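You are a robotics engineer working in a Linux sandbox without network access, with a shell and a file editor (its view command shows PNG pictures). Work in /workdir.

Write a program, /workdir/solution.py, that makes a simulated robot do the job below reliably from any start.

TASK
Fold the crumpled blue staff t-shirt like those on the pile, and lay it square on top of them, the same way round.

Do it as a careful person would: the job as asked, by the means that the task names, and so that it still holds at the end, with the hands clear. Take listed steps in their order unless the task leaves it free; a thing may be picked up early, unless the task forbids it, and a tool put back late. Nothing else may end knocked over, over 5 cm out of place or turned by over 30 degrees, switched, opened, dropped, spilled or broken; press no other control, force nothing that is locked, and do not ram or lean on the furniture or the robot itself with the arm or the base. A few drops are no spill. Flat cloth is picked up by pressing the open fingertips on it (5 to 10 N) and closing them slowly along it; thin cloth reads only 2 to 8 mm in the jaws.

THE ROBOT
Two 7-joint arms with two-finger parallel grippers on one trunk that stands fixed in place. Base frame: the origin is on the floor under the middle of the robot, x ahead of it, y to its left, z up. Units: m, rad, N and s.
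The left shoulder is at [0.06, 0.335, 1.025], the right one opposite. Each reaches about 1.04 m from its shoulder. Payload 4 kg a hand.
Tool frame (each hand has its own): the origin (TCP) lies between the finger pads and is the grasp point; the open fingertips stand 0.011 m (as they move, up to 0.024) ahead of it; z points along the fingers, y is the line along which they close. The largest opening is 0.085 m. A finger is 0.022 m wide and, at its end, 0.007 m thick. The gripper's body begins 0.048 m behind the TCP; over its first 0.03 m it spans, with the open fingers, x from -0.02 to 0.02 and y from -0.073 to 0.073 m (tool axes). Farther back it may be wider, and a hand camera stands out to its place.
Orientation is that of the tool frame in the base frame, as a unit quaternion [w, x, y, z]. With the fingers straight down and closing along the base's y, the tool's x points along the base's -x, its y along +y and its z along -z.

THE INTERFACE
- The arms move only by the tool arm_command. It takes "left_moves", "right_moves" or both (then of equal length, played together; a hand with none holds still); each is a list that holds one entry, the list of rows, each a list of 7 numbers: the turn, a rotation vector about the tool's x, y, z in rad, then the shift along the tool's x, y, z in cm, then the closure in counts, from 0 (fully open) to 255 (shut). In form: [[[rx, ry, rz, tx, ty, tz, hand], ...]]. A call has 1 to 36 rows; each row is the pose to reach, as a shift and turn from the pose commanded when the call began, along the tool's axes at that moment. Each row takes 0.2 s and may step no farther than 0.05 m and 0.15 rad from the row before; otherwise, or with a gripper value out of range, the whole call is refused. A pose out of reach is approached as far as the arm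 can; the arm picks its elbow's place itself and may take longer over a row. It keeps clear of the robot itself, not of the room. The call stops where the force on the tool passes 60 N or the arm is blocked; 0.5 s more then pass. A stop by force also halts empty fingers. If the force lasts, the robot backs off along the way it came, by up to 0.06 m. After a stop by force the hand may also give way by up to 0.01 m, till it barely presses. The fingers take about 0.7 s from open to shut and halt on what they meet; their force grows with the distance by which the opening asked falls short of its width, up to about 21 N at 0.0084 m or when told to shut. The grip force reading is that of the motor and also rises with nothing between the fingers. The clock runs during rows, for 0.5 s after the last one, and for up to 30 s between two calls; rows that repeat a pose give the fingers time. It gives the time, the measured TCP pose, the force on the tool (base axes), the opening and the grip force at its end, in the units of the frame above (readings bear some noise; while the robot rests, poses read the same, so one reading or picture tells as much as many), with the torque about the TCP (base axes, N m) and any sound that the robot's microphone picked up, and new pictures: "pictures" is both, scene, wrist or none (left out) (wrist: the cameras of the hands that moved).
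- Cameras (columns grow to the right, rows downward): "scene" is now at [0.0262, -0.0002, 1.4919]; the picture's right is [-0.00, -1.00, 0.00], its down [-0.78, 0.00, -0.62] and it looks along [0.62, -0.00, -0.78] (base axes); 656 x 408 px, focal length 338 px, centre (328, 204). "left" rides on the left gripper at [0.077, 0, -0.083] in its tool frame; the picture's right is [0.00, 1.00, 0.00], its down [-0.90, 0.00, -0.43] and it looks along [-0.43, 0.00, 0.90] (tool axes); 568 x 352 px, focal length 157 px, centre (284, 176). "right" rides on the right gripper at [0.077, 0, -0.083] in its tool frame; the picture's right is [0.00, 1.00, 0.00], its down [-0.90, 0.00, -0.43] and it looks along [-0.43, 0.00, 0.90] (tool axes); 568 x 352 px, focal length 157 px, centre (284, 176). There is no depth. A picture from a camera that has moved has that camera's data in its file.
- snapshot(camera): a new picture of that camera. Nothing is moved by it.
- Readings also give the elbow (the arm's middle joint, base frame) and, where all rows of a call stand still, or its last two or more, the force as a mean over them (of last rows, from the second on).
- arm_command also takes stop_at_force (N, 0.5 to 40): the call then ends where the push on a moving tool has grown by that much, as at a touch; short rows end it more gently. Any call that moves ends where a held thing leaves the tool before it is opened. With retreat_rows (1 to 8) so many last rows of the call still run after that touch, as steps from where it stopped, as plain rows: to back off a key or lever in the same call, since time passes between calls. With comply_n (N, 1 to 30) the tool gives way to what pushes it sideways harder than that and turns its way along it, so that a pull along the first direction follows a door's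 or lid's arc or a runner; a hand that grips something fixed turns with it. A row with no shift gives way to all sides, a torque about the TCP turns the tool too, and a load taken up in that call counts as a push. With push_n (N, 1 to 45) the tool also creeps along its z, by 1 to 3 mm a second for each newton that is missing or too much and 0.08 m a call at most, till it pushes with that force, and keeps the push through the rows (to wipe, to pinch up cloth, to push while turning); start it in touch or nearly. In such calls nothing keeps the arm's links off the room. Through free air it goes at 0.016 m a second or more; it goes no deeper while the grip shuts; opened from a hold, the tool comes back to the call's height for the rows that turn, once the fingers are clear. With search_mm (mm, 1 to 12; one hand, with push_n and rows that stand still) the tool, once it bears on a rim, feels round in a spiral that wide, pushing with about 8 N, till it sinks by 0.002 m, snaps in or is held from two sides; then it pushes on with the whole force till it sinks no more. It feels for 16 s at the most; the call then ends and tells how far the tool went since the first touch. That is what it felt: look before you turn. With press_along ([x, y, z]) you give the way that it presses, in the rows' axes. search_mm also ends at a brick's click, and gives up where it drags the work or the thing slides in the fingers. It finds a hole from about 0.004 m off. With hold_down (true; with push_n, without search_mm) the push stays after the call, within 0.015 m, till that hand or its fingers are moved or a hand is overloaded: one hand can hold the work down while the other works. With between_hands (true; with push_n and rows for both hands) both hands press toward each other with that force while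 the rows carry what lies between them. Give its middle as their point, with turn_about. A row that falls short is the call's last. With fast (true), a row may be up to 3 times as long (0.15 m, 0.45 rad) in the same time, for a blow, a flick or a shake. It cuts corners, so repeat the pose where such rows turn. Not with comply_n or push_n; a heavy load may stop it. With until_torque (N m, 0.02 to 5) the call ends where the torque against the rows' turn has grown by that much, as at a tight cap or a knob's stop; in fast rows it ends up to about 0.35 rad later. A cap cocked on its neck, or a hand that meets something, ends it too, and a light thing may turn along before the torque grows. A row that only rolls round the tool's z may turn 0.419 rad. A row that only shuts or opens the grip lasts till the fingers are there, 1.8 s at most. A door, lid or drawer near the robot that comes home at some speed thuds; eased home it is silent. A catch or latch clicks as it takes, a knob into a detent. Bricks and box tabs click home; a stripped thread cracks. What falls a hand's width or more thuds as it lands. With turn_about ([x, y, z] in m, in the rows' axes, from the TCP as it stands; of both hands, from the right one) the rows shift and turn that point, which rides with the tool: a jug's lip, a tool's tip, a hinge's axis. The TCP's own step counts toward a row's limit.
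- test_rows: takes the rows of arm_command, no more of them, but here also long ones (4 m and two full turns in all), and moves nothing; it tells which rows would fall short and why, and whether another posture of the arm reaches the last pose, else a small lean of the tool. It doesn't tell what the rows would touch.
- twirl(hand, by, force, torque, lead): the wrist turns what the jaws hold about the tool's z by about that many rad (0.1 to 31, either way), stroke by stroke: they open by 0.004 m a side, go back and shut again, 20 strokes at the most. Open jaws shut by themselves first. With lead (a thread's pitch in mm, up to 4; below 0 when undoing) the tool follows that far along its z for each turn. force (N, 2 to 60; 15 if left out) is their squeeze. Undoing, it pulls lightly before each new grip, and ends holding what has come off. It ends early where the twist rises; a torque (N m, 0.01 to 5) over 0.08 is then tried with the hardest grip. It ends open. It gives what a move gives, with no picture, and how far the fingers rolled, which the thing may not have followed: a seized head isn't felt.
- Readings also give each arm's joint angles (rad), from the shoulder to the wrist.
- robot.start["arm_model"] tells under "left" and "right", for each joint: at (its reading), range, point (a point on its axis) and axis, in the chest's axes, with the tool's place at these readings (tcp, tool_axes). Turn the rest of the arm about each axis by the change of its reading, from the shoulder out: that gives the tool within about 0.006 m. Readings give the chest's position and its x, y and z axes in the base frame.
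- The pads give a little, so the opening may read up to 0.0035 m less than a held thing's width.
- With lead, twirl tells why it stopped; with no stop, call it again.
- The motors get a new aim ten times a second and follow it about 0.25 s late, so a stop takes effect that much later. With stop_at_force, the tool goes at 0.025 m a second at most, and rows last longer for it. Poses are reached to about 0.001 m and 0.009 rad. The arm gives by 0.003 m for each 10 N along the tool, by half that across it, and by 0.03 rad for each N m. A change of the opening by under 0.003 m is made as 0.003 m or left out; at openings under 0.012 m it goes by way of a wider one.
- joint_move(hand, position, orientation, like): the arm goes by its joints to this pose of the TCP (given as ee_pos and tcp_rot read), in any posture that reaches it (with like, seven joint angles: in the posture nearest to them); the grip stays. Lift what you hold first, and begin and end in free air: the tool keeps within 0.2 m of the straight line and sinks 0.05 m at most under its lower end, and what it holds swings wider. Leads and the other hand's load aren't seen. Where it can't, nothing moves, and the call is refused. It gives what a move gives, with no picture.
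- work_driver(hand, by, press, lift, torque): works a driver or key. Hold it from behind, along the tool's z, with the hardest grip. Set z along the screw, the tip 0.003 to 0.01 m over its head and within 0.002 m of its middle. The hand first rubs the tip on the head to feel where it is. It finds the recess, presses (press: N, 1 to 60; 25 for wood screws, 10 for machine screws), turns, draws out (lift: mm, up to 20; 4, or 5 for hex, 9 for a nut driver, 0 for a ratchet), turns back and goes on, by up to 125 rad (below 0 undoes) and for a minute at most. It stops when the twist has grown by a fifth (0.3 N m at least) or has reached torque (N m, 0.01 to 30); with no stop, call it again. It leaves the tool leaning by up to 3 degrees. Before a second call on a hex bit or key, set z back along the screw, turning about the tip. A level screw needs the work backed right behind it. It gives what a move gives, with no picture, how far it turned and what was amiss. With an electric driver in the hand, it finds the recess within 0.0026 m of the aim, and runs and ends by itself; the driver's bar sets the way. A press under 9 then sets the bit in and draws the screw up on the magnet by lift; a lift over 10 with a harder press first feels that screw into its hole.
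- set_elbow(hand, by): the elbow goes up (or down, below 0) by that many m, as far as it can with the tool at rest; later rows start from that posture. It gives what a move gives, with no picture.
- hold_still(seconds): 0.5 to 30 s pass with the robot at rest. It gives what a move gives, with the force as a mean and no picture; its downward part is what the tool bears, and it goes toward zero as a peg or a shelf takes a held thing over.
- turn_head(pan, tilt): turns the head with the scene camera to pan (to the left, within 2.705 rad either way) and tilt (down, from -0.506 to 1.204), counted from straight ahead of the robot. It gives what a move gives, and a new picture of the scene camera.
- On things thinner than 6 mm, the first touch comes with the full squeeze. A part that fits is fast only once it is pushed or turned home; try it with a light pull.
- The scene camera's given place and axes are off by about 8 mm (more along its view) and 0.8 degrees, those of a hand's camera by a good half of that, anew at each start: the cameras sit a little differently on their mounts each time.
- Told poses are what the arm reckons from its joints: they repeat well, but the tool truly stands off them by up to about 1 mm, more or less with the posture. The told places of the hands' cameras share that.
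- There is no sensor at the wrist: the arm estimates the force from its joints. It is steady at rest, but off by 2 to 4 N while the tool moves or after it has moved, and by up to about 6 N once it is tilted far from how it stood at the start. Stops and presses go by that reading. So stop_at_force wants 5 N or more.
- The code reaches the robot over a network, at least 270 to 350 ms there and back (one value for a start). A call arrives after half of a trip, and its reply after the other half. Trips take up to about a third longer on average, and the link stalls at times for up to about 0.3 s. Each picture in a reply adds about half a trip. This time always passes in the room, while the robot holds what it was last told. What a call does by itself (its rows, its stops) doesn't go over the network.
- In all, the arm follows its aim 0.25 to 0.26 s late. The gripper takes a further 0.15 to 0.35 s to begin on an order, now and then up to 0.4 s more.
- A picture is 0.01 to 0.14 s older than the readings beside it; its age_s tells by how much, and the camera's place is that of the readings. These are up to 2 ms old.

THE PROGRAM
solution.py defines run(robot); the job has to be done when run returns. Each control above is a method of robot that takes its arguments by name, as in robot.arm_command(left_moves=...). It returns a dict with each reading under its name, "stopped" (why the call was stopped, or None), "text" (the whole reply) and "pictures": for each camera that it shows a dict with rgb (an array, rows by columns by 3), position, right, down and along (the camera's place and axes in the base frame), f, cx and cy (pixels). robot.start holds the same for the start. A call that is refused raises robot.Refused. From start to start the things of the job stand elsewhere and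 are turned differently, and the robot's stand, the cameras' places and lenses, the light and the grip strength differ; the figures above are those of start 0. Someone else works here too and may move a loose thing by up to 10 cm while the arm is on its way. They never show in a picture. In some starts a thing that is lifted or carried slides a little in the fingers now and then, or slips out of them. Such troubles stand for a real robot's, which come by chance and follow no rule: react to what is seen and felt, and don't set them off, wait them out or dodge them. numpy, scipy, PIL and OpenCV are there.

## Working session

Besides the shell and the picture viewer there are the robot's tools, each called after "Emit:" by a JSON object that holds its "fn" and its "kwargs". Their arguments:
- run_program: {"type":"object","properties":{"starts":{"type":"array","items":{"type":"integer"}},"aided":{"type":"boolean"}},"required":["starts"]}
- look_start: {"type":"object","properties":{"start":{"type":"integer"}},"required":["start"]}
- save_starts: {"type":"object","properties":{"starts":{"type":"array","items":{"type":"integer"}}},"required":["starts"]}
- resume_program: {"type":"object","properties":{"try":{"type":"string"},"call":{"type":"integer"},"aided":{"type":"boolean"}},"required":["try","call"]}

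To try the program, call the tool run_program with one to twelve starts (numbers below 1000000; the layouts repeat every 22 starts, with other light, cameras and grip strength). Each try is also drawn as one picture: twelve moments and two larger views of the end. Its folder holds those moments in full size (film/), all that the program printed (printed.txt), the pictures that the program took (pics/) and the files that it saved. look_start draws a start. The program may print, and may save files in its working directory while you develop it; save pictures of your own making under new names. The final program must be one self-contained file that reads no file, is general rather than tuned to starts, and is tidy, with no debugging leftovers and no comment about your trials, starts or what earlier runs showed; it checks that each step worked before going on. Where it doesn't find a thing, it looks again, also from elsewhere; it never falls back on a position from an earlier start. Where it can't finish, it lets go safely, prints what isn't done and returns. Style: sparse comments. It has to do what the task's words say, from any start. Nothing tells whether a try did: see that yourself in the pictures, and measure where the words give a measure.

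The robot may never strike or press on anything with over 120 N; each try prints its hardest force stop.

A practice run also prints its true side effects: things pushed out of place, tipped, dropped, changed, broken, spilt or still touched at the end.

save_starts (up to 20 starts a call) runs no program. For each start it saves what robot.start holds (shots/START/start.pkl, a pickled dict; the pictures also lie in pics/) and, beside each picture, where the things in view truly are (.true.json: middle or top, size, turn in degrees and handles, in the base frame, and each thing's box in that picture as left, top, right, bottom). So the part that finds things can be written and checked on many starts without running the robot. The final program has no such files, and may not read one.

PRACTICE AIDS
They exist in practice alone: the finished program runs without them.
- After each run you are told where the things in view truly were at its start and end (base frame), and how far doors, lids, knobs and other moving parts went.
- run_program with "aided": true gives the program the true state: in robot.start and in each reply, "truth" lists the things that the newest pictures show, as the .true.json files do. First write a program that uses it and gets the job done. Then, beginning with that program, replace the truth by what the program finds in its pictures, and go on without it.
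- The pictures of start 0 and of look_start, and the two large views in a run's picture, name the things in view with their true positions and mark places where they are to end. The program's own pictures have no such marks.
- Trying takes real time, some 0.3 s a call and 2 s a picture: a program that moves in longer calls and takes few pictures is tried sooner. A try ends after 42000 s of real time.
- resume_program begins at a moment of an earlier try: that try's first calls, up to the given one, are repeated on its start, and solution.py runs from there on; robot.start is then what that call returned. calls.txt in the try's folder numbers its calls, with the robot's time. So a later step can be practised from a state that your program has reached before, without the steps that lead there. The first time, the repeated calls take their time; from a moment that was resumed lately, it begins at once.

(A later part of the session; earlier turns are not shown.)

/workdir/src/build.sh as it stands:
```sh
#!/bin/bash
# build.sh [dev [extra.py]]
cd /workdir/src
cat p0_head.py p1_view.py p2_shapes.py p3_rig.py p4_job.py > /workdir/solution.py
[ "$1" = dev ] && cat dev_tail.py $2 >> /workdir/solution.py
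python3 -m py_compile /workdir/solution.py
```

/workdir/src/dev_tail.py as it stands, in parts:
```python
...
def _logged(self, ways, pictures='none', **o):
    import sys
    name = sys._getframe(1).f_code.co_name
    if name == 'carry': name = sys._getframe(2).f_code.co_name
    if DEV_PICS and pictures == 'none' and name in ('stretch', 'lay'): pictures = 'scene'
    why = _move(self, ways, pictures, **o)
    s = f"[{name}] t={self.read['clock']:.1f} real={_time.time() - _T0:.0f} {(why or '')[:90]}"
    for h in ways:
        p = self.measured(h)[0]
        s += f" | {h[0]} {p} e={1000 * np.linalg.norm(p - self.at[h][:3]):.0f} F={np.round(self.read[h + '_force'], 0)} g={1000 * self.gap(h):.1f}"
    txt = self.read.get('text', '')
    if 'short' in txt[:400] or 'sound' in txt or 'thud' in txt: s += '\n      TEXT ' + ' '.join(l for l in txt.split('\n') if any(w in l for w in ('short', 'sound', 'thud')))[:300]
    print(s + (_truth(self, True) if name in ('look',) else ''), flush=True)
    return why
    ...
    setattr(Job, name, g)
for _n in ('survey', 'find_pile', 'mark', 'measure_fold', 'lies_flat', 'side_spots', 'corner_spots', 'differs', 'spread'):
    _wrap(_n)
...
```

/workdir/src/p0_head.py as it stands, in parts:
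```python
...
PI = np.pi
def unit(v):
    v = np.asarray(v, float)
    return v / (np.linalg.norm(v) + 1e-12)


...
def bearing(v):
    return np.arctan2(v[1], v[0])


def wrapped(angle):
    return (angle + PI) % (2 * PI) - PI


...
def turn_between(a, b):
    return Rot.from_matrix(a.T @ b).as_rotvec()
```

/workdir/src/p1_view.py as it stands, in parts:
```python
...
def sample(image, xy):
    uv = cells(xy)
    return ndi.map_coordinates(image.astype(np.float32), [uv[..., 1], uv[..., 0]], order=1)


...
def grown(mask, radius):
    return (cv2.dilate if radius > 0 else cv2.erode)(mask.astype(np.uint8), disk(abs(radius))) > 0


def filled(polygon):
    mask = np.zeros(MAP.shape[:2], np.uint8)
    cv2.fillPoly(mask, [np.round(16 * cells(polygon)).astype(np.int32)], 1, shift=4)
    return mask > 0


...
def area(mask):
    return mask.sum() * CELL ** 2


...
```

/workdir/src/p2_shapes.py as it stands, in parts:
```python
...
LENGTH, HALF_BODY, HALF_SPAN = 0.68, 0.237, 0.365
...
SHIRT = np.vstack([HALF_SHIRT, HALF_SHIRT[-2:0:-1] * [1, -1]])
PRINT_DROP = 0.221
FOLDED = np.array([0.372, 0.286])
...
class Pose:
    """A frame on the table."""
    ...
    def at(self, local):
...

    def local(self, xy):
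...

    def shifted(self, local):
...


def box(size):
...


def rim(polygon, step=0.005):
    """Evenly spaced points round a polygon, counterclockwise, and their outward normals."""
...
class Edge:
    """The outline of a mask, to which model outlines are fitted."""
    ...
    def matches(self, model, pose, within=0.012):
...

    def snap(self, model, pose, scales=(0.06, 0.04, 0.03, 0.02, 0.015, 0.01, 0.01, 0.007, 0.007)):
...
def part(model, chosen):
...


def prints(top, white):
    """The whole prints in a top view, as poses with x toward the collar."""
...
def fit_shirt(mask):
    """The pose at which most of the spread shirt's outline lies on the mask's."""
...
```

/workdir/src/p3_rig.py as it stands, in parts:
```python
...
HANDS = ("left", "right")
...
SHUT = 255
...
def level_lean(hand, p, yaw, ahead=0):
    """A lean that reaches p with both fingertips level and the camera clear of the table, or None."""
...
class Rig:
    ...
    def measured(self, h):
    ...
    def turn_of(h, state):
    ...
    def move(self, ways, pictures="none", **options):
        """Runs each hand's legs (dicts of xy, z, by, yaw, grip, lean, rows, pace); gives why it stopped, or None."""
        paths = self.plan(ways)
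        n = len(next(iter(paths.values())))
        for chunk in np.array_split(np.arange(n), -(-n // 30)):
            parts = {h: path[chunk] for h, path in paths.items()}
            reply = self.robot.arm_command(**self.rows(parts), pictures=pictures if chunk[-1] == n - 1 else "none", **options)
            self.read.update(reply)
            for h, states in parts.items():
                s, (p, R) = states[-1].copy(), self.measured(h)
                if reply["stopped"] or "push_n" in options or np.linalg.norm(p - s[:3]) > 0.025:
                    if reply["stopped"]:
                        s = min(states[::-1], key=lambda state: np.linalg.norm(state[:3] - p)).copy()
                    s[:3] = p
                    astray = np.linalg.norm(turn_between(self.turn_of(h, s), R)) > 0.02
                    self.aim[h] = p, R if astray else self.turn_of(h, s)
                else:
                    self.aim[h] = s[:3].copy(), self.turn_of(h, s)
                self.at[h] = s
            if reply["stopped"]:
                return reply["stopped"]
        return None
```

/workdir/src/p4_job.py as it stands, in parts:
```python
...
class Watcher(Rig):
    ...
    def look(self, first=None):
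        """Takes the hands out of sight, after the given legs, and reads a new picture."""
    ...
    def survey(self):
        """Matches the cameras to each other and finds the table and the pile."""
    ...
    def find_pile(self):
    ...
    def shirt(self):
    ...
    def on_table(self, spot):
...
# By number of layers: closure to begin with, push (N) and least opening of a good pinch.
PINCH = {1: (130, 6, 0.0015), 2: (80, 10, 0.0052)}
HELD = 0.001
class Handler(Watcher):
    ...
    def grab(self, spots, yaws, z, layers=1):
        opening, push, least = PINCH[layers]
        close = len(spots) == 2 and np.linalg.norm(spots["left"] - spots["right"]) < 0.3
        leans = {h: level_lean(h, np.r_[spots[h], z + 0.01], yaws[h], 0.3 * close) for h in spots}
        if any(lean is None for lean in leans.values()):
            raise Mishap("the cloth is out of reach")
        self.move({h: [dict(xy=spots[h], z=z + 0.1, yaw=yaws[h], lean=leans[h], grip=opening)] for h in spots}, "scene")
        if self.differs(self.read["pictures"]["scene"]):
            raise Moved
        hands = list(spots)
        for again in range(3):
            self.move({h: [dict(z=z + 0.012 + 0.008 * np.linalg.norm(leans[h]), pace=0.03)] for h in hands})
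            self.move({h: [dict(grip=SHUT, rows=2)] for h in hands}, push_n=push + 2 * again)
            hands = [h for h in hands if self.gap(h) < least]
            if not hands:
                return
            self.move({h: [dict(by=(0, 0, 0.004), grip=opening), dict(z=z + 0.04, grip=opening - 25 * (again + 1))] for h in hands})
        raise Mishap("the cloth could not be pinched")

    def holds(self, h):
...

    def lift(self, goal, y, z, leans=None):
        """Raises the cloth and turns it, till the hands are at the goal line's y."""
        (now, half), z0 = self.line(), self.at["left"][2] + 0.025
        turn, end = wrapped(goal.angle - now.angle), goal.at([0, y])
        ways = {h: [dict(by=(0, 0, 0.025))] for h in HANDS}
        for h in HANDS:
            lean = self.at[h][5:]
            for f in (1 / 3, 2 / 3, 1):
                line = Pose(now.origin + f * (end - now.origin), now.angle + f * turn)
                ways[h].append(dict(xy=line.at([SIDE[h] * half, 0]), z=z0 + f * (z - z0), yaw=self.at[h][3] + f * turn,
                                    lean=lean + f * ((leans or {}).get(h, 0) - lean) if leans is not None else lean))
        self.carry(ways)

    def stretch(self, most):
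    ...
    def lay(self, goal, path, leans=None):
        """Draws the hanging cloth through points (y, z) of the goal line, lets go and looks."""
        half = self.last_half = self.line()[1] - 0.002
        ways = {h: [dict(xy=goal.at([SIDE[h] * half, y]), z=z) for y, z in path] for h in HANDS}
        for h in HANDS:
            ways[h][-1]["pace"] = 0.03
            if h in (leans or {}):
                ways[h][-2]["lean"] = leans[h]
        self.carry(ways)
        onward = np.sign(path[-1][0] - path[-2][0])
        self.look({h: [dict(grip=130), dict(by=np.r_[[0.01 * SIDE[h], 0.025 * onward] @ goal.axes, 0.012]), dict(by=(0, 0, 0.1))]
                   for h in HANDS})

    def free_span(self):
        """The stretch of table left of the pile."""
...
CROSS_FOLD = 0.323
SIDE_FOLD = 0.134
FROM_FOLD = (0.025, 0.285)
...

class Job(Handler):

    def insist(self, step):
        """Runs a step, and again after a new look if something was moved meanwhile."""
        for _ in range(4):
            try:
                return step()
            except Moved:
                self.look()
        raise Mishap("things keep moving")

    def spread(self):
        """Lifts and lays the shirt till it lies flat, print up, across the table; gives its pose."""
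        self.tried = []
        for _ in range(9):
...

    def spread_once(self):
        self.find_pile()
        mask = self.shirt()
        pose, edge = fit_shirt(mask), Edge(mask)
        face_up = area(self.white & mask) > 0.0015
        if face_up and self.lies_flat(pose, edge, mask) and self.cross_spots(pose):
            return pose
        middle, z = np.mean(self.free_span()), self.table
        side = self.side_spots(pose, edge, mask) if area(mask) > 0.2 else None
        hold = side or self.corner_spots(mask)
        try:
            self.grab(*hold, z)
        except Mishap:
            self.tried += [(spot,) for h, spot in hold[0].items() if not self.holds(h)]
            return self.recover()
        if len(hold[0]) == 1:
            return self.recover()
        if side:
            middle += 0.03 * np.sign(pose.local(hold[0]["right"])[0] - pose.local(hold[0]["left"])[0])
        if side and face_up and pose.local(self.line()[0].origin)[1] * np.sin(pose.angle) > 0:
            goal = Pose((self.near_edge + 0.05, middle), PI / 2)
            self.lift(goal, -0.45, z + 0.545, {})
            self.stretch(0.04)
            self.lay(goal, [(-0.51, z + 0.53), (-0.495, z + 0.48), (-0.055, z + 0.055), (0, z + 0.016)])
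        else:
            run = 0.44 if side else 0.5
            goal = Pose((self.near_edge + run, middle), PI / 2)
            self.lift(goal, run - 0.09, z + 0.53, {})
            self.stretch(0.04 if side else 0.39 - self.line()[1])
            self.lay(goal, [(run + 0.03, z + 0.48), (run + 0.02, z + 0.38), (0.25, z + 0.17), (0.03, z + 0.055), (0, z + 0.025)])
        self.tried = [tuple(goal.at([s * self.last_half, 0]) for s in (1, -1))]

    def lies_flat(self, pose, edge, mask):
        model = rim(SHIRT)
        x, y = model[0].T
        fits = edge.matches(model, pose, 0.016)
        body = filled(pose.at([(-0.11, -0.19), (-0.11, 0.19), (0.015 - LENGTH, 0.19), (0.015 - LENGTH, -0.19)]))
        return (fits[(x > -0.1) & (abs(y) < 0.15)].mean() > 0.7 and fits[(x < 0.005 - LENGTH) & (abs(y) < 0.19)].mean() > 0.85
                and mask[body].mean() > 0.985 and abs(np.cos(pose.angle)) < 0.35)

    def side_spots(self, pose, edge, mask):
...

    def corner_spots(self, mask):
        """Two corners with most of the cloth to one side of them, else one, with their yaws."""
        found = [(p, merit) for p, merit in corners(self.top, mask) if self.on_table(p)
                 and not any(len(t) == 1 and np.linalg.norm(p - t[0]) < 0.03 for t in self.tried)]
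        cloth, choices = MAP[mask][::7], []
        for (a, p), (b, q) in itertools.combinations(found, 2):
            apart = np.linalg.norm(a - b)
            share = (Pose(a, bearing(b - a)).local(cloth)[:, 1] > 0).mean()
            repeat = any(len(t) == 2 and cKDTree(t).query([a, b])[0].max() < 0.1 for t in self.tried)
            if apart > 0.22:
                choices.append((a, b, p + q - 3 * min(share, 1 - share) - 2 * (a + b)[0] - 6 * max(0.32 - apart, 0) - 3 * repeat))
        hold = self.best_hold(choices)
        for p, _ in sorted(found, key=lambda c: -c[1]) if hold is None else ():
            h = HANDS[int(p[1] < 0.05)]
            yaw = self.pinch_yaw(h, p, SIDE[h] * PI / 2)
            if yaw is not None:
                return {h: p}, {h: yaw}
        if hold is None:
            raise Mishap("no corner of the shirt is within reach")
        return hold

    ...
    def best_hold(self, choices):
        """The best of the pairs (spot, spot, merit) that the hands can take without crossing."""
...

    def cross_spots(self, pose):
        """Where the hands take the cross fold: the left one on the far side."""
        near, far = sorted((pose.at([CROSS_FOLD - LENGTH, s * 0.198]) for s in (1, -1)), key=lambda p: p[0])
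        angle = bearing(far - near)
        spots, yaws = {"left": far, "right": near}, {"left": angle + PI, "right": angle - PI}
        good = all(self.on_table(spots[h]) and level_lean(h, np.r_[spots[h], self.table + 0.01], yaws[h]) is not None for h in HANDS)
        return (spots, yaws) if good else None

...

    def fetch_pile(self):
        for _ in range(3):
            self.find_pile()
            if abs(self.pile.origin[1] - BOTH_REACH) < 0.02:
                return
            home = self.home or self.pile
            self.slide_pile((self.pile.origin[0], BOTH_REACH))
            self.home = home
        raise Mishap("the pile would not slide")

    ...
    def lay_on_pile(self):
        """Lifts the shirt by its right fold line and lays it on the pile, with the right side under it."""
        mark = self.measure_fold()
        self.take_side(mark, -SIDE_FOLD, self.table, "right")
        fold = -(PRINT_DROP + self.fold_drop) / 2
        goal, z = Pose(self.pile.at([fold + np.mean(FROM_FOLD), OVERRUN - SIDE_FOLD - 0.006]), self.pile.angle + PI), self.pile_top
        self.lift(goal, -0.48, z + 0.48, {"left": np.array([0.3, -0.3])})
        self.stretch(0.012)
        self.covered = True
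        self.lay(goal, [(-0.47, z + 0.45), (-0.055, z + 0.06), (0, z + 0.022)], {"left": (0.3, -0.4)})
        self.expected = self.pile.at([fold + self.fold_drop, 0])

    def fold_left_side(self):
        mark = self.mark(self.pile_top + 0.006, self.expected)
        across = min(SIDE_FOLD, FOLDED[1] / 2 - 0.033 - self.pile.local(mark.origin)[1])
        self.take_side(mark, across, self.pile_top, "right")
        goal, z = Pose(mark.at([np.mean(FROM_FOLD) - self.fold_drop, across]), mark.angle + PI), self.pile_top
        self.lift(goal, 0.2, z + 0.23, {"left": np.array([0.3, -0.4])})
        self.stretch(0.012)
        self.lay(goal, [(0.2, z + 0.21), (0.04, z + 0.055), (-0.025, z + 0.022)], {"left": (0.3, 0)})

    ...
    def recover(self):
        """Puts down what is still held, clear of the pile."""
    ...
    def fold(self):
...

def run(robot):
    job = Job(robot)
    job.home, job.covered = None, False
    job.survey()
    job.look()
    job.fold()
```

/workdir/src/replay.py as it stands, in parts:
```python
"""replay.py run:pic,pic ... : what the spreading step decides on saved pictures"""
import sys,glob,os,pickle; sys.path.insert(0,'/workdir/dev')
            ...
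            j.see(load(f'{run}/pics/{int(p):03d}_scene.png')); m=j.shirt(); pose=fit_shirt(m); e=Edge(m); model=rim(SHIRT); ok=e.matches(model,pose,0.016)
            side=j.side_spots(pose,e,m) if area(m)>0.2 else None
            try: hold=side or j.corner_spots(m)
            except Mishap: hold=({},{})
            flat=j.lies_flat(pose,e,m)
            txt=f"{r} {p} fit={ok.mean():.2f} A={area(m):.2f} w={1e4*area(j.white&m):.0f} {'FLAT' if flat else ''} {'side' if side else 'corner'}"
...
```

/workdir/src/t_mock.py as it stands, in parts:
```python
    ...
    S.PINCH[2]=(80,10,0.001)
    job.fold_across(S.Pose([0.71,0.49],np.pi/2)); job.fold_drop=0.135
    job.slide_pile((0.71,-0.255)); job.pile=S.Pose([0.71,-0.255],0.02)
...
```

View /workdir/pics/t.png

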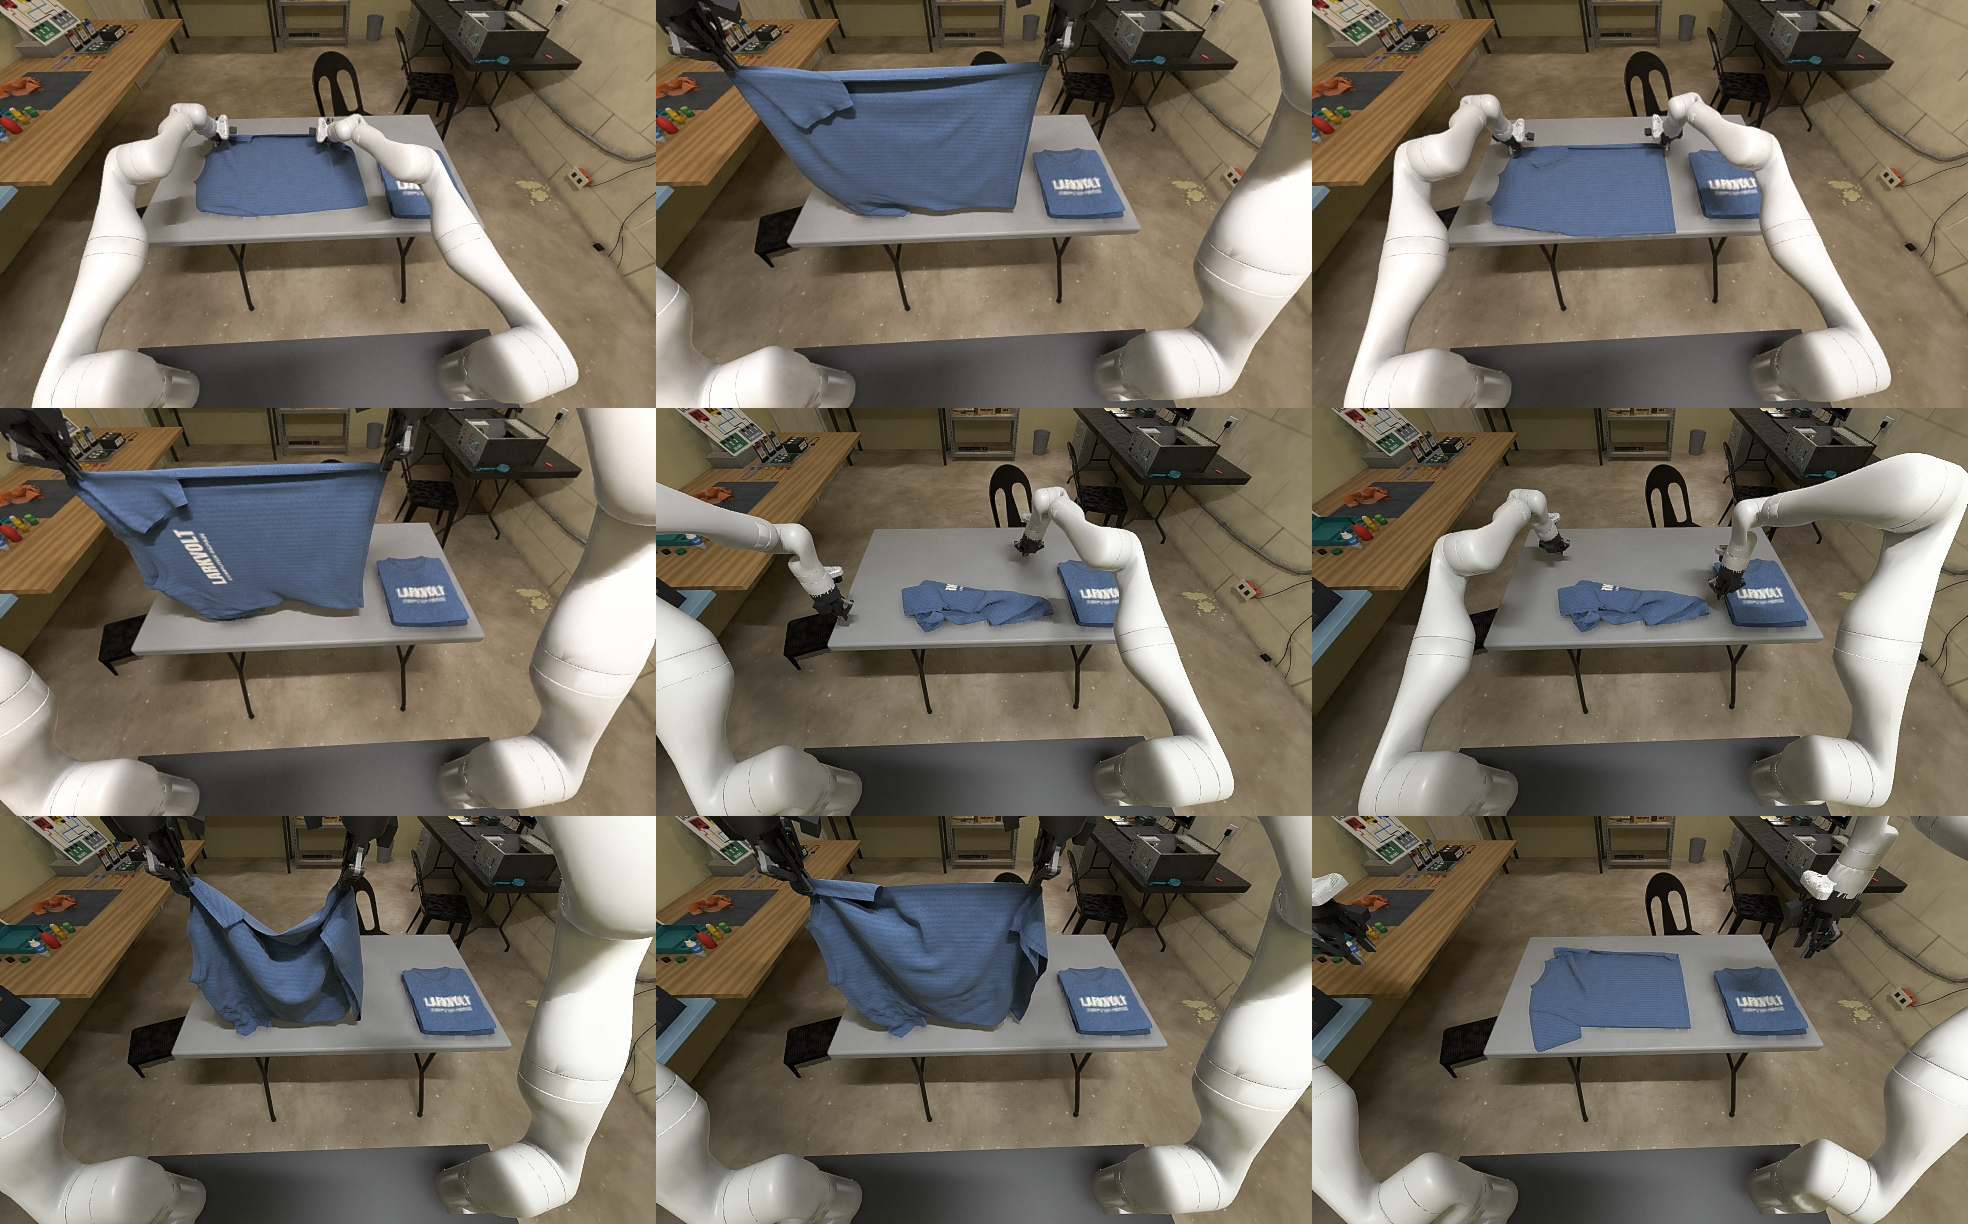

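```bash
cd /workdir/src; python3 - <<'E'
import re
s=open('p3_rig.py').read()
old=s[s.index("            for h, states in parts.items():"):s.index('            if reply["stopped"]:\n                return')]
new='''            for h, states in parts.items():
                s, (p, R) = states[-1].copy(), self.measured(h)
                if reply["stopped"]:
                    s = min(states[::-1], key=lambda state: np.linalg.norm(state[:3] - p)).copy()
                off = np.linalg.norm(p - s[:3])
                if reply["stopped"] or "push_n" in options or off > 0.025:
                    s[:3] = p
                meant = self.turn_of(h, s)
                astray = np.linalg.norm(turn_between(meant, R)) > (0.02 if "push_n" in options else 0.012)
                self.aim[h] = p if off > 0.002 else s[:3].copy(), R if astray or reply["stopped"] else meant
                self.at[h] = s
'''
s=s.replace(old,new)
open('p3_rig.py','w').write(s)

s=open('p4_job.py').read()
s=s.replace('PINCH = {1: (130, 6, 0.0015), 2: (80, 10, 0.0052)}','PINCH = {1: (105, 8, 0.0027), 2: (80, 10, 0.0052)}')
s=s.replace('''            self.move({h: [dict(z=z + 0.012 + 0.008 * np.linalg.norm(leans[h]), pace=0.03)] for h in hands})
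            self.move({h: [dict(grip=SHUT, rows=2)] for h in hands}, push_n=push + 2 * again)
''','''            self.move({h: [dict(z=z + 0.009 + 0.008 * np.linalg.norm(leans[h]), pace=0.03)] for h in hands})
            down = unit(sum(-self.aim[h][1][2] for h in hands))
            self.move({h: [dict(grip=SHUT, rows=2)] for h in hands}, push_n=push + again, press_along=down.tolist())
''')
s=s.replace("grip=opening - 25 * (again + 1)","grip=opening - 20 * (again + 1)")
s=s.replace('''    def lift(self, goal, y, z, leans=None):''','''    def lift(self, goal, y, z, leans=()):''')
s=s.replace('''lean=lean + f * ((leans or {}).get(h, 0) - lean) if leans is not None else lean))''','''lean=lean + f * (dict(leans).get(h, 0) - lean)))''')
s=s.replace("half = self.last_half = self.line()[1] - 0.002","half = self.line()[1] - 0.002")
old=s[s.index("    def spread_once(self):"):s.index("    def corner_spots(self, mask):")]
new='''    def spread_once(self):
        self.find_pile()
        mask = self.shirt()
        mark = self.flat_print(mask)
        if mark and self.cross_spots(mark):
            return mark
        pose = fit_shirt(mask)
        side = self.side_spots(pose, mask) if area(mask) > 0.2 else None
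        spots, yaws = side or self.corner_spots(mask)
        try:
            self.grab(spots, yaws, self.table)
        except Mishap:
            self.tried += [(spot,) for h, spot in spots.items() if not self.holds(h)]
            return self.recover()
        if len(spots) == 1:
            return self.recover()
        y, z = np.mean(self.free_span()), self.table
        if side:
            y += 0.03 * np.sign(pose.local(spots["right"])[0] - pose.local(spots["left"])[0])
        run, height = (0.465, 0.61) if side else (0.51, 0.68)
        goal = Pose((self.near_edge + run, y), PI / 2)
        self.lift(goal, run + 0.09, z + height)
        self.stretch(0.04 if side else 0.39 - self.line()[1])
        self.tried = [tuple(goal.at([s * self.line()[1], 0]) for s in (1, -1))]
        self.lay(goal, [(run + 0.07, z + 0.38), (0.25, z + 0.17), (0.03, z + 0.055), (0, z + 0.025)])

    def flat_print(self, mask):
        """The print, if the shirt's body lies flat around it and across the table."""
        edge, model = Edge(mask), rim(SHIRT)
        x, y = model[0].T
        for mark in prints(self.top, self.white & mask):
            pose = mark.shifted([PRINT_DROP, 0.004])
            collar, hem = part(model, (x > -0.1) & (abs(y) < 0.14)), part(model, (x < 0.005 - LENGTH) & (abs(y) < 0.18))
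            body = filled(pose.at(box((LENGTH - 0.12, 0.37)) - [0.035 + LENGTH / 2, 0]))
            if (edge.matches(collar, pose, 0.022).mean() > 0.75 and edge.matches(hem, pose, 0.025).mean() > 0.85
                    and mask[body].mean() > 0.985 and abs(np.cos(pose.angle)) < 0.35):
                return mark.shifted([0, 0.004])
        return None

    def side_spots(self, pose, mask):
        """A shoulder and the hem's corner on the same side of a shirt that lies roughly open, with their yaws."""
        edge, model, choices, inner = Edge(mask), rim(SHIRT), [], grown(mask, -0.012)
        if edge.matches(model, pose, 0.016).mean() < 0.35:
            return None

        def spot(local, within=HALF_SPAN):
            near = part(model, (np.linalg.norm(model[0] - local, axis=1) < 0.17) & (abs(model[0][:, 1]) <= within))
            there = edge.snap(near, pose)
            good = edge.matches(near, there).mean() > 0.55 and abs(wrapped(there.angle - pose.angle)) < 0.5
            return there.at(local) if good and sample(inner, [there.at(local)])[0] and self.on_table(there.at(local)) else None

        for s in (1, -1):
            uppers = [(spot((-0.092, 0.208 * s)), 0.1), (spot((-0.08, 0.175 * s), 0.2), 0)]
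            lowers = [(spot((0.025 - LENGTH, 0.203 * s)), 0.5), (spot((0.12 - LENGTH, 0.205 * s)), 0)]
            for (a, p), (b, q) in itertools.product(uppers, lowers):
                if a is not None and b is not None and np.linalg.norm(a - b) > 0.4:
                    choices.append((a, b, p + q - (a + b)[0]))
        return self.best_hold(choices)

'''
s=s.replace(old,new)
old=s[s.index("    def cross_spots(self, pose):"):s.index("    def fetch_pile(self):")]
new='''    def cross_spots(self, mark):
        """Where the hands take the cross fold: the left one on the far side."""
        line, steps = mark.shifted([PRINT_DROP + CROSS_FOLD - LENGTH, 0]), np.arange(0, 0.222, 0.001)
        reach = [sample(self.cloth, line.at(np.outer(steps, [0, s]))).sum() * 0.001 - 0.024 for s in (1, -1)]
        near, far = sorted((line.at([0, s * r]) for s, r in zip((1, -1), reach)), key=lambda p: p[0])
        angle = bearing(far - near)
        spots, yaws = {"left": far, "right": near}, {"left": angle + PI, "right": angle - PI}
        good = all(self.on_table(spots[h]) and level_lean(h, np.r_[spots[h], self.table + 0.01], yaws[h]) is not None for h in HANDS)
        return (spots, yaws) if good else None

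    def fold_across(self, mark):
        """Tucks the hem's half under the collar's half."""
        self.grab(*self.cross_spots(mark), self.table)
        way, z = np.sign(mark.angle), self.table
        goal = Pose((self.near_edge + 0.225, -0.01 if way > 0 else 0.38), 0)
        self.lift(goal, way * 0.47, z + 0.385)
        self.stretch(0.02)
        self.lay(goal, [(way * y, z + h) for y, h in ((0.47, 0.37), (0.33, 0.295), (0.05, 0.045), (0, 0.016))])
        self.expected = goal.at([0, way * 0.12])

'''
s=s.replace(old,new)
s=s.replace("SIDE_FOLD = 0.134","SIDE_FOLD = 0.13")
s=s.replace("OVERRUN - SIDE_FOLD - 0.006]","OVERRUN - FOLDED[1] / 2 - 0.013]")
s=s.replace('''        self.lay(goal, [(0.2, z + 0.21), (0.04, z + 0.055), (-0.025, z + 0.022)], {"left": (0.3, 0)})''',
'''        end = self.pile.local(goal.origin)[1] - FOLDED[1] / 2 - 0.005
        self.lay(goal, [(0.2, z + 0.21), (0.04, z + 0.055), (end, z + 0.022)], {"left": (0.3, 0)})''')
open('p4_job.py','w').write(s)

s=open('dev_tail.py').read()
s=s.replace("'lies_flat'","'flat_print', 'cross_spots'")
s=s.replace("e={1000 * np.linalg.norm(p - self.at[h][:3]):.0f}","e={1000 * np.linalg.norm(p - self.at[h][:3]):.0f}/{1000 * np.linalg.norm(turn_between(self.turn_of(h, self.at[h]), self.measured(h)[1])):.0f}")
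s=s.replace("name in ('stretch', 'lay')","name in ('stretch', 'lay')")
open('dev_tail.py','w').write(s)
s=open('replay.py').read()
s=s.replace("j.side_spots(pose,e,m)","j.side_spots(pose,m)").replace("flat=j.lies_flat(pose,e,m)","flat=j.flat_print(m)\n            if flat and j.cross_spots(flat): hold=j.cross_spots(flat); pose=flat.shifted([PRINT_DROP,0]); ok=e.matches(model,pose,0.016)")
open('replay.py','w').write(s)
E
python3 replay.py 019_start6:17,29,37,49,57,65,73,80 019_start1:18,26 017_start3:14 007_start0:27 2>&1 | tail -20
```

```text
019_start6 17 fit=0.43 A=0.29 w=0  side [0.766 0.501] 96 {'left': array([0.604, 0.388]), 'right': array([ 0.634, -0.171])}
019_start6 29 fit=0.57 A=0.27 w=4  side [0.955 0.529] 78 {'left': array([0.718, 0.478]), 'right': array([ 0.622, -0.069])}
019_start6 37 fit=0.68 A=0.30 w=0  side [0.705 0.517] 91 {'left': array([0.55, 0.43]), 'right': array([ 0.514, -0.14 ])}
019_start6 49 fit=0.52 A=0.23 w=0  side [1.085 0.542] 66 {'left': array([0.851, 0.538]), 'right': array([0.632, 0.033])}
019_start6 57 fit=0.41 A=0.30 w=81 FLAT side [0.667 0.511] 100 {'left': array([0.924, 0.194]), 'right': array([0.534, 0.125])}
019_start6 65 fit=0.41 A=0.22 w=42  side [1.184 0.205] 2 {'left': array([0.94 , 0.099]), 'right': array([ 0.525, -0.012])}
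019_start6 73 fit=0.27 A=0.20 w=64  corner [0.9   0.353] 41 {'left': array([0.551, 0.5  ]), 'right': array([ 0.599, -0.01 ])}
019_start6 80 fit=0.49 A=0.24 w=0  corner [1.226 0.274] 18 {'left': array([0.532, 0.279]), 'right': array([ 0.677, -0.13 ])}
019_start1 18 fit=0.37 A=0.22 w=0  corner [0.676 0.287] 107 {'left': array([0.621, 0.238]), 'right': array([ 0.604, -0.238])}
019_start1 26 fit=0.56 A=0.26 w=4  side [0.975 0.431] 76 {'left': array([0.758, 0.392]), 'right': array([ 0.621, -0.156])}
017_start3 14 fit=0.52 A=0.30 w=0  side [0.857 0.44 ] 85 {'left': array([0.662, 0.364]), 'right': array([ 0.602, -0.199])}
007_start0 27 fit=0.67 A=0.30 w=0  side [0.825 0.454] 87 {'left': array([0.623, 0.371]), 'right': array([ 0.591, -0.188])}
```

View /workdir/pics/t.png

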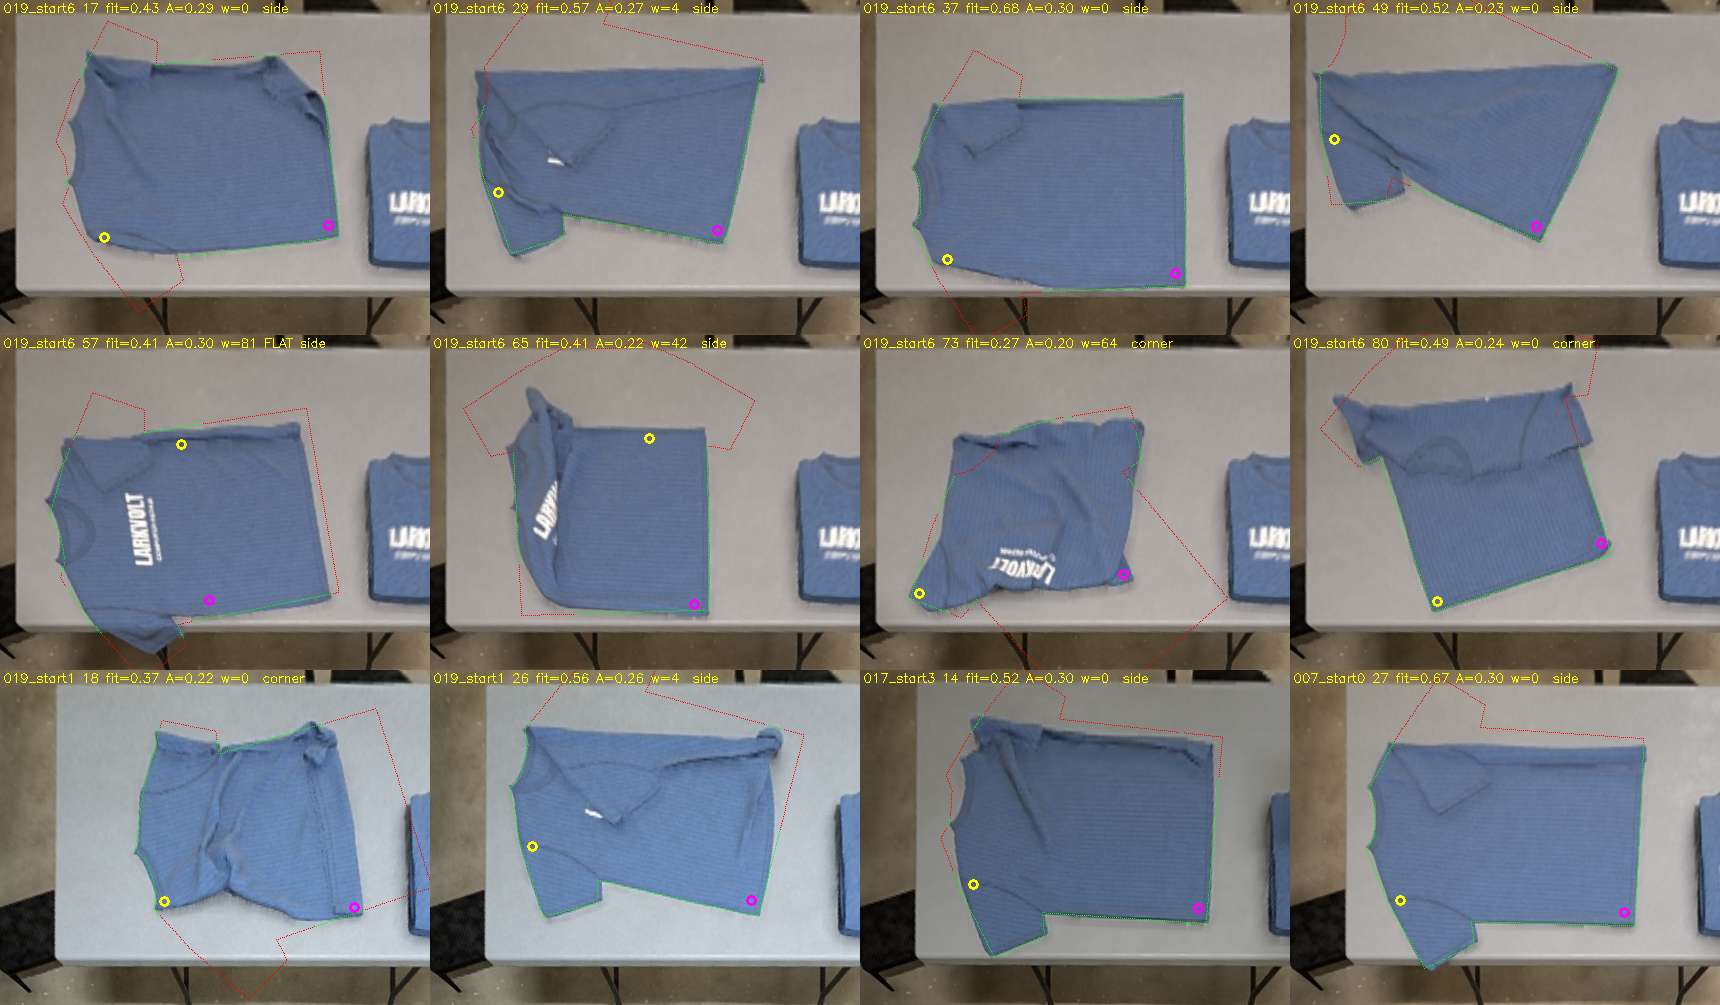

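```bash
cd /workdir/src; python3 - <<'E'
s=open('p4_job.py').read()
s=s[:s.index("def run(robot):")]+'''def run(robot):
    job = Job(robot)
    try:
        job.survey()
        job.look()
        job.fold()
    except Mishap as why:
        print("Not done:", why)
'''
s=s.replace('''class Job(Handler):

''','''class Job(Handler):

    def __init__(self, robot):
        super().__init__(robot)
        self.home, self.covered, self.tried = None, False, []

''')
open('p4_job.py','w').write(s)
s=open('t_mock.py').read()
s=s.replace("S.Pose([0.71,0.49],np.pi/2)","S.Pose([0.73,0.27],np.pi/2)")
open('t_mock.py','w').write(s)
E
./build.sh dev; python3 t_mock.py 0 all 2>&1 | cut -c1-190 | tail -70
```

```text
  == differs False 
[grab] t=115.2 real=4  | l [0.637 0.372 0.755] e=0/0 F=[0. 0. 0.] g=50.0 | r [ 0.524 -0.055  0.755] e=0/0 F=[0. 0. 0.] g=50.0
[grab] t=116.5 real=4  | l [0.637 0.372 0.755] e=0/0 F=[0. 0. 0.] g=4.0 | r [ 0.524 -0.055  0.755] e=0/0 F=[0. 0. 0.] g=4.0
[lift] t=120.6 real=4  | l [0.392 0.266 1.356] e=0/0 F=[0. 0. 0.] g=4.0 | r [ 0.392 -0.176  1.356] e=0/0 F=[0. 0. 0.] g=4.0
[stretch] t=123.1 real=4  | l [0.392 0.306 1.356] e=0/0 F=[0. 0. 0.] g=4.0 | r [ 0.392 -0.216  1.356] e=0/0 F=[0. 0. 0.] g=4.0
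[lay] t=128.4 real=4  | l [0.947 0.304 0.771] e=0/0 F=[0. 0. 0.] g=4.0 | r [ 0.948 -0.214  0.771] e=0/0 F=[0. 0. 0.] g=4.0
[look] t=133.9 real=4  | l [0.48 0.62 1.05] e=0/0 F=[0. 0. 0.] g=41.7 | r [ 0.42 -0.68  1.05] e=0/0 F=[0. 0. 0.] g=41.7
      corners=[[0.678,-0.258,0.749],[0.667,0.298,0.783],[0.495,0.183,0.751],[0.607,-0.284,0.754]] top_z=0.801 own_corners=[[0.542,-0.045,0.742],[0.545,-0.078,0.742],[0.507,0.159,0.742],[0.59
######### 007_start0/pics/027_scene
  == find_pile None (array([ 0.711, -0.495]), np.float64(1.2))
  == flat_print None 
  == side_spots ({'left': array([0.616, 0.367]), 'right': array([ 0.587, -0.186])}, {'left': np.float64(1.517568671132405), 'right': np.float64(-1.624023982457388)}) 
[grab] t=137.4 real=4  | l [0.616 0.367 0.846] e=0/0 F=[0. 0. 0.] g=50.0 | r [ 0.587 -0.186  0.846] e=0/0 F=[0. 0. 0.] g=50.0
  == differs False 
[grab] t=139.1 real=4  | l [0.616 0.367 0.755] e=0/0 F=[0. 0. 0.] g=50.0 | r [ 0.587 -0.186  0.755] e=0/0 F=[0. 0. 0.] g=50.0
[grab] t=140.4 real=4  | l [0.616 0.367 0.755] e=0/0 F=[0. 0. 0.] g=4.0 | r [ 0.587 -0.186  0.755] e=0/0 F=[0. 0. 0.] g=4.0
[lift] t=144.5 real=4  | l [0.393 0.325 1.356] e=0/0 F=[0. 0. 0.] g=4.0 | r [ 0.392 -0.23   1.356] e=0/0 F=[0. 0. 0.] g=4.0
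[stretch] t=147.0 real=4  | l [0.393 0.365 1.356] e=0/0 F=[0. 0. 0.] g=4.0 | r [ 0.392 -0.27   1.356] e=0/0 F=[0. 0. 0.] g=4.0
[lay] t=152.3 real=5  | l [0.947 0.363 0.771] e=0/0 F=[0. 0. 0.] g=4.0 | r [ 0.948 -0.268  0.771] e=0/0 F=[0. 0. 0.] g=4.0
[look] t=157.6 real=5  | l [0.48 0.62 1.05] e=0/0 F=[0. 0. 0.] g=41.7 | r [ 0.42 -0.68  1.05] e=0/0 F=[0. 0. 0.] g=41.7
      corners=[[0.678,-0.258,0.749],[0.667,0.298,0.783],[0.495,0.183,0.751],[0.607,-0.284,0.754]] top_z=0.801 own_corners=[[0.542,-0.045,0.742],[0.545,-0.078,0.742],[0.507,0.159,0.742],[0.59
  == cross_spots ({'left': array([0.928, 0.134]), 'right': array([0.585, 0.134])}, {'left': np.float64(3.141592653589793), 'right': np.float64(-3.141592653589793)}) 
[grab] t=162.3 real=5  | l [0.928 0.134 0.846] e=0/0 F=[0. 0. 0.] g=50.0 | r [0.585 0.134 0.846] e=0/0 F=[0. 0. 0.] g=50.0
  == differs False 
[grab] t=164.0 real=5  | l [0.928 0.134 0.76 ] e=0/0 F=[0. 0. 0.] g=50.0 | r [0.585 0.134 0.755] e=0/0 F=[0. 0. 0.] g=50.0
[grab] t=165.3 real=5  | l [0.928 0.134 0.76 ] e=0/0 F=[0. 0. 0.] g=4.0 | r [0.585 0.134 0.755] e=0/0 F=[0. 0. 0.] g=4.0
[lift] t=168.8 real=5  | l [0.879 0.46  1.131] e=0/0 F=[0. 0. 0.] g=4.0 | r [0.536 0.46  1.131] e=0/0 F=[0. 0. 0.] g=4.0
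[stretch] t=170.5 real=5  | l [0.899 0.46  1.131] e=0/0 F=[0. 0. 0.] g=4.0 | r [0.516 0.46  1.131] e=0/0 F=[0. 0. 0.] g=4.0
[lay] t=174.6 real=5  | l [ 0.897 -0.01   0.762] e=0/0 F=[0. 0. 0.] g=4.0 | r [ 0.518 -0.01   0.762] e=0/0 F=[0. 0. 0.] g=4.0
[look] t=180.1 real=5  | l [0.48 0.62 1.05] e=0/0 F=[0. 0. 0.] g=41.7 | r [ 0.42 -0.68  1.05] e=0/0 F=[0. 0. 0.] g=41.7
      corners=[[0.678,-0.258,0.749],[0.667,0.298,0.783],[0.495,0.183,0.751],[0.607,-0.284,0.754]] top_z=0.801 own_corners=[[0.542,-0.045,0.742],[0.545,-0.078,0.742],[0.507,0.159,0.742],[0.59
[slide_pile] t=183.6 real=5  | r [ 0.715 -0.689  0.865] e=0/0 F=[0. 0. 0.] g=85.0
  == differs False 
[slide_pile] t=186.1 real=5  | r [ 0.715 -0.689  0.752] e=0/0 F=[0. 0. 0.] g=85.0
[slide_pile] t=189.8 real=5  | r [ 0.709 -0.409  0.752] e=0/0 F=[0. 0. 0.] g=85.0
[look] t=193.3 real=5  | l [0.48 0.62 1.05] e=0/0 F=[0. 0. 0.] g=41.7 | r [ 0.42 -0.68  1.05] e=0/0 F=[0. 0. 0.] g=85.0
      corners=[[0.678,-0.258,0.749],[0.667,0.298,0.783],[0.495,0.183,0.751],[0.607,-0.284,0.754]] top_z=0.801 own_corners=[[0.542,-0.045,0.742],[0.545,-0.078,0.742],[0.507,0.159,0.742],[0.59
[grab] t=197.4 real=5  | r [0.56  0.    0.846] e=0/0 F=[0. 0. 0.] g=58.3 | l [0.56  0.26  0.846] e=0/0 F=[0. 0. 0.] g=58.3
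  == differs False 
[grab] t=199.1 real=5  | r [0.56  0.    0.755] e=0/0 F=[0. 0. 0.] g=58.3 | l [0.56  0.26  0.755] e=0/0 F=[0. 0. 0.] g=58.3
[grab] t=200.4 real=5  | r [0.56  0.    0.755] e=0/0 F=[0. 0. 0.] g=4.0 | l [0.56  0.26  0.755] e=0/0 F=[0. 0. 0.] g=4.0
[lift] t=205.3 real=5  | l [ 0.793 -0.14   1.266] e=0/0 F=[0. 0. 0.] g=4.0 | r [ 0.533 -0.14   1.266] e=0/0 F=[0. 0. 0.] g=4.0
[stretch] t=206.8 real=5  | l [ 0.805 -0.14   1.266] e=0/0 F=[0. 0. 0.] g=4.0 | r [ 0.521 -0.14   1.266] e=0/0 F=[0. 0. 0.] g=4.0
[lay] t=211.1 real=5  | l [0.802 0.33  0.766] e=0/0 F=[0. 0. 0.] g=4.0 | r [0.522 0.33  0.766] e=0/0 F=[0. 0. 0.] g=4.0
[look] t=217.6 real=5  | l [0.48 0.62 1.05] e=0/0 F=[0. 0. 0.] g=41.7 | r [ 0.42 -0.68  1.05] e=0/0 F=[0. 0. 0.] g=41.7
      corners=[[0.678,-0.258,0.749],[0.667,0.298,0.783],[0.495,0.183,0.751],[0.607,-0.284,0.754]] top_z=0.801 own_corners=[[0.542,-0.045,0.742],[0.545,-0.078,0.742],[0.507,0.159,0.742],[0.59
[grab] t=222.5 real=6  | l [0.523 0.088 0.846] e=0/0 F=[0. 0. 0.] g=58.3 | r [0.783 0.093 0.846] e=0/0 F=[0. 0. 0.] g=58.3
  == differs False 
[grab] t=224.0 real=6  | l [0.523 0.088 0.758] e=0/0 F=[0. 0. 0.] g=58.3 | r [0.783 0.093 0.759] e=0/0 F=[0. 0. 0.] g=58.3
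[grab] t=225.3 real=6  | l [0.523 0.088 0.758] e=0/0 F=[0. 0. 0.] g=4.0 | r [0.783 0.093 0.759] e=0/0 F=[0. 0. 0.] g=4.0
[lift] t=228.8 real=6  | l [0.55  0.096 1.265] e=0/0 F=[0. 0. 0.] g=4.0 | r [0.81  0.101 1.265] e=0/0 F=[0. 0. 0.] g=4.0
[stretch] t=230.3 real=6  | l [0.538 0.096 1.265] e=0/0 F=[0. 0. 0.] g=4.0 | r [0.822 0.101 1.265] e=0/0 F=[0. 0. 0.] g=4.0
[lay] t=234.6 real=6  | l [ 0.55  -0.384  0.807] e=0/0 F=[0. 0. 0.] g=4.0 | r [ 0.829 -0.379  0.807] e=0/0 F=[0. 0. 0.] g=4.0
[look] t=241.3 real=6  | l [0.48 0.62 1.05] e=0/0 F=[0. 0. 0.] g=41.7 | r [ 0.42 -0.68  1.05] e=0/0 F=[0. 0. 0.] g=41.7
      corners=[[0.678,-0.258,0.749],[0.667,0.298,0.783],[0.495,0.183,0.751],[0.607,-0.284,0.754]] top_z=0.801 own_corners=[[0.542,-0.045,0.742],[0.545,-0.078,0.742],[0.507,0.159,0.742],[0.59
[grab] t=245.8 real=6  | l [ 0.553 -0.148  0.885] e=0/0 F=[0. 0. 0.] g=58.3 | r [ 0.813 -0.143  0.885] e=0/0 F=[0. 0. 0.] g=58.3
  == differs False 
[grab] t=247.3 real=6  | l [ 0.553 -0.148  0.797] e=0/0 F=[0. 0. 0.] g=58.3 | r [ 0.813 -0.143  0.797] e=0/0 F=[0. 0. 0.] g=58.3
[grab] t=248.6 real=6  | l [ 0.553 -0.148  0.797] e=0/0 F=[0. 0. 0.] g=4.0 | r [ 0.813 -0.143  0.797] e=0/0 F=[0. 0. 0.] g=4.0
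[lift] t=251.5 real=6  | l [ 0.557 -0.348  1.015] e=0/0 F=[0. 0. 0.] g=4.0 | r [ 0.817 -0.343  1.015] e=0/0 F=[0. 0. 0.] g=4.0
[stretch] t=253.0 real=6  | l [ 0.545 -0.348  1.015] e=0/0 F=[0. 0. 0.] g=4.0 | r [ 0.829 -0.343  1.015] e=0/0 F=[0. 0. 0.] g=4.0
[lay] t=255.7 real=6  | l [ 0.542 -0.11   0.807] e=0/0 F=[0. 0. 0.] g=4.0 | r [ 0.822 -0.105  0.807] e=0/0 F=[0. 0. 0.] g=4.0
[look] t=261.0 real=6  | l [0.48 0.62 1.05] e=0/0 F=[0. 0. 0.] g=41.7 | r [ 0.42 -0.68  1.05] e=0/0 F=[0. 0. 0.] g=41.7
      corners=[[0.678,-0.258,0.749],[0.667,0.298,0.783],[0.495,0.183,0.751],[0.607,-0.284,0.754]] top_z=0.801 own_corners=[[0.542,-0.045,0.742],[0.545,-0.078,0.742],[0.507,0.159,0.742],[0.59
[slide_pile] t=265.1 real=6  | r [ 0.706 -0.061  0.865] e=0/0 F=[0. 0. 0.] g=85.0
  == differs False 
[slide_pile] t=267.6 real=6  | r [ 0.706 -0.061  0.752] e=0/0 F=[0. 0. 0.] g=85.0
[slide_pile] t=271.5 real=6  | r [ 0.712 -0.346  0.752] e=0/0 F=[0. 0. 0.] g=85.0
[look] t=275.4 real=6  | l [0.48 0.62 1.05] e=0/0 F=[0. 0. 0.] g=41.7 | r [ 0.42 -0.68  1.05] e=0/0 F=[0. 0. 0.] g=85.0
      corners=[[0.678,-0.258,0.749],[0.667,0.298,0.783],[0.495,0.183,0.751],[0.607,-0.284,0.754]] top_z=0.801 own_corners=[[0.542,-0.045,0.742],[0.545,-0.078,0.742],[0.507,0.159,0.742],[0.59
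```

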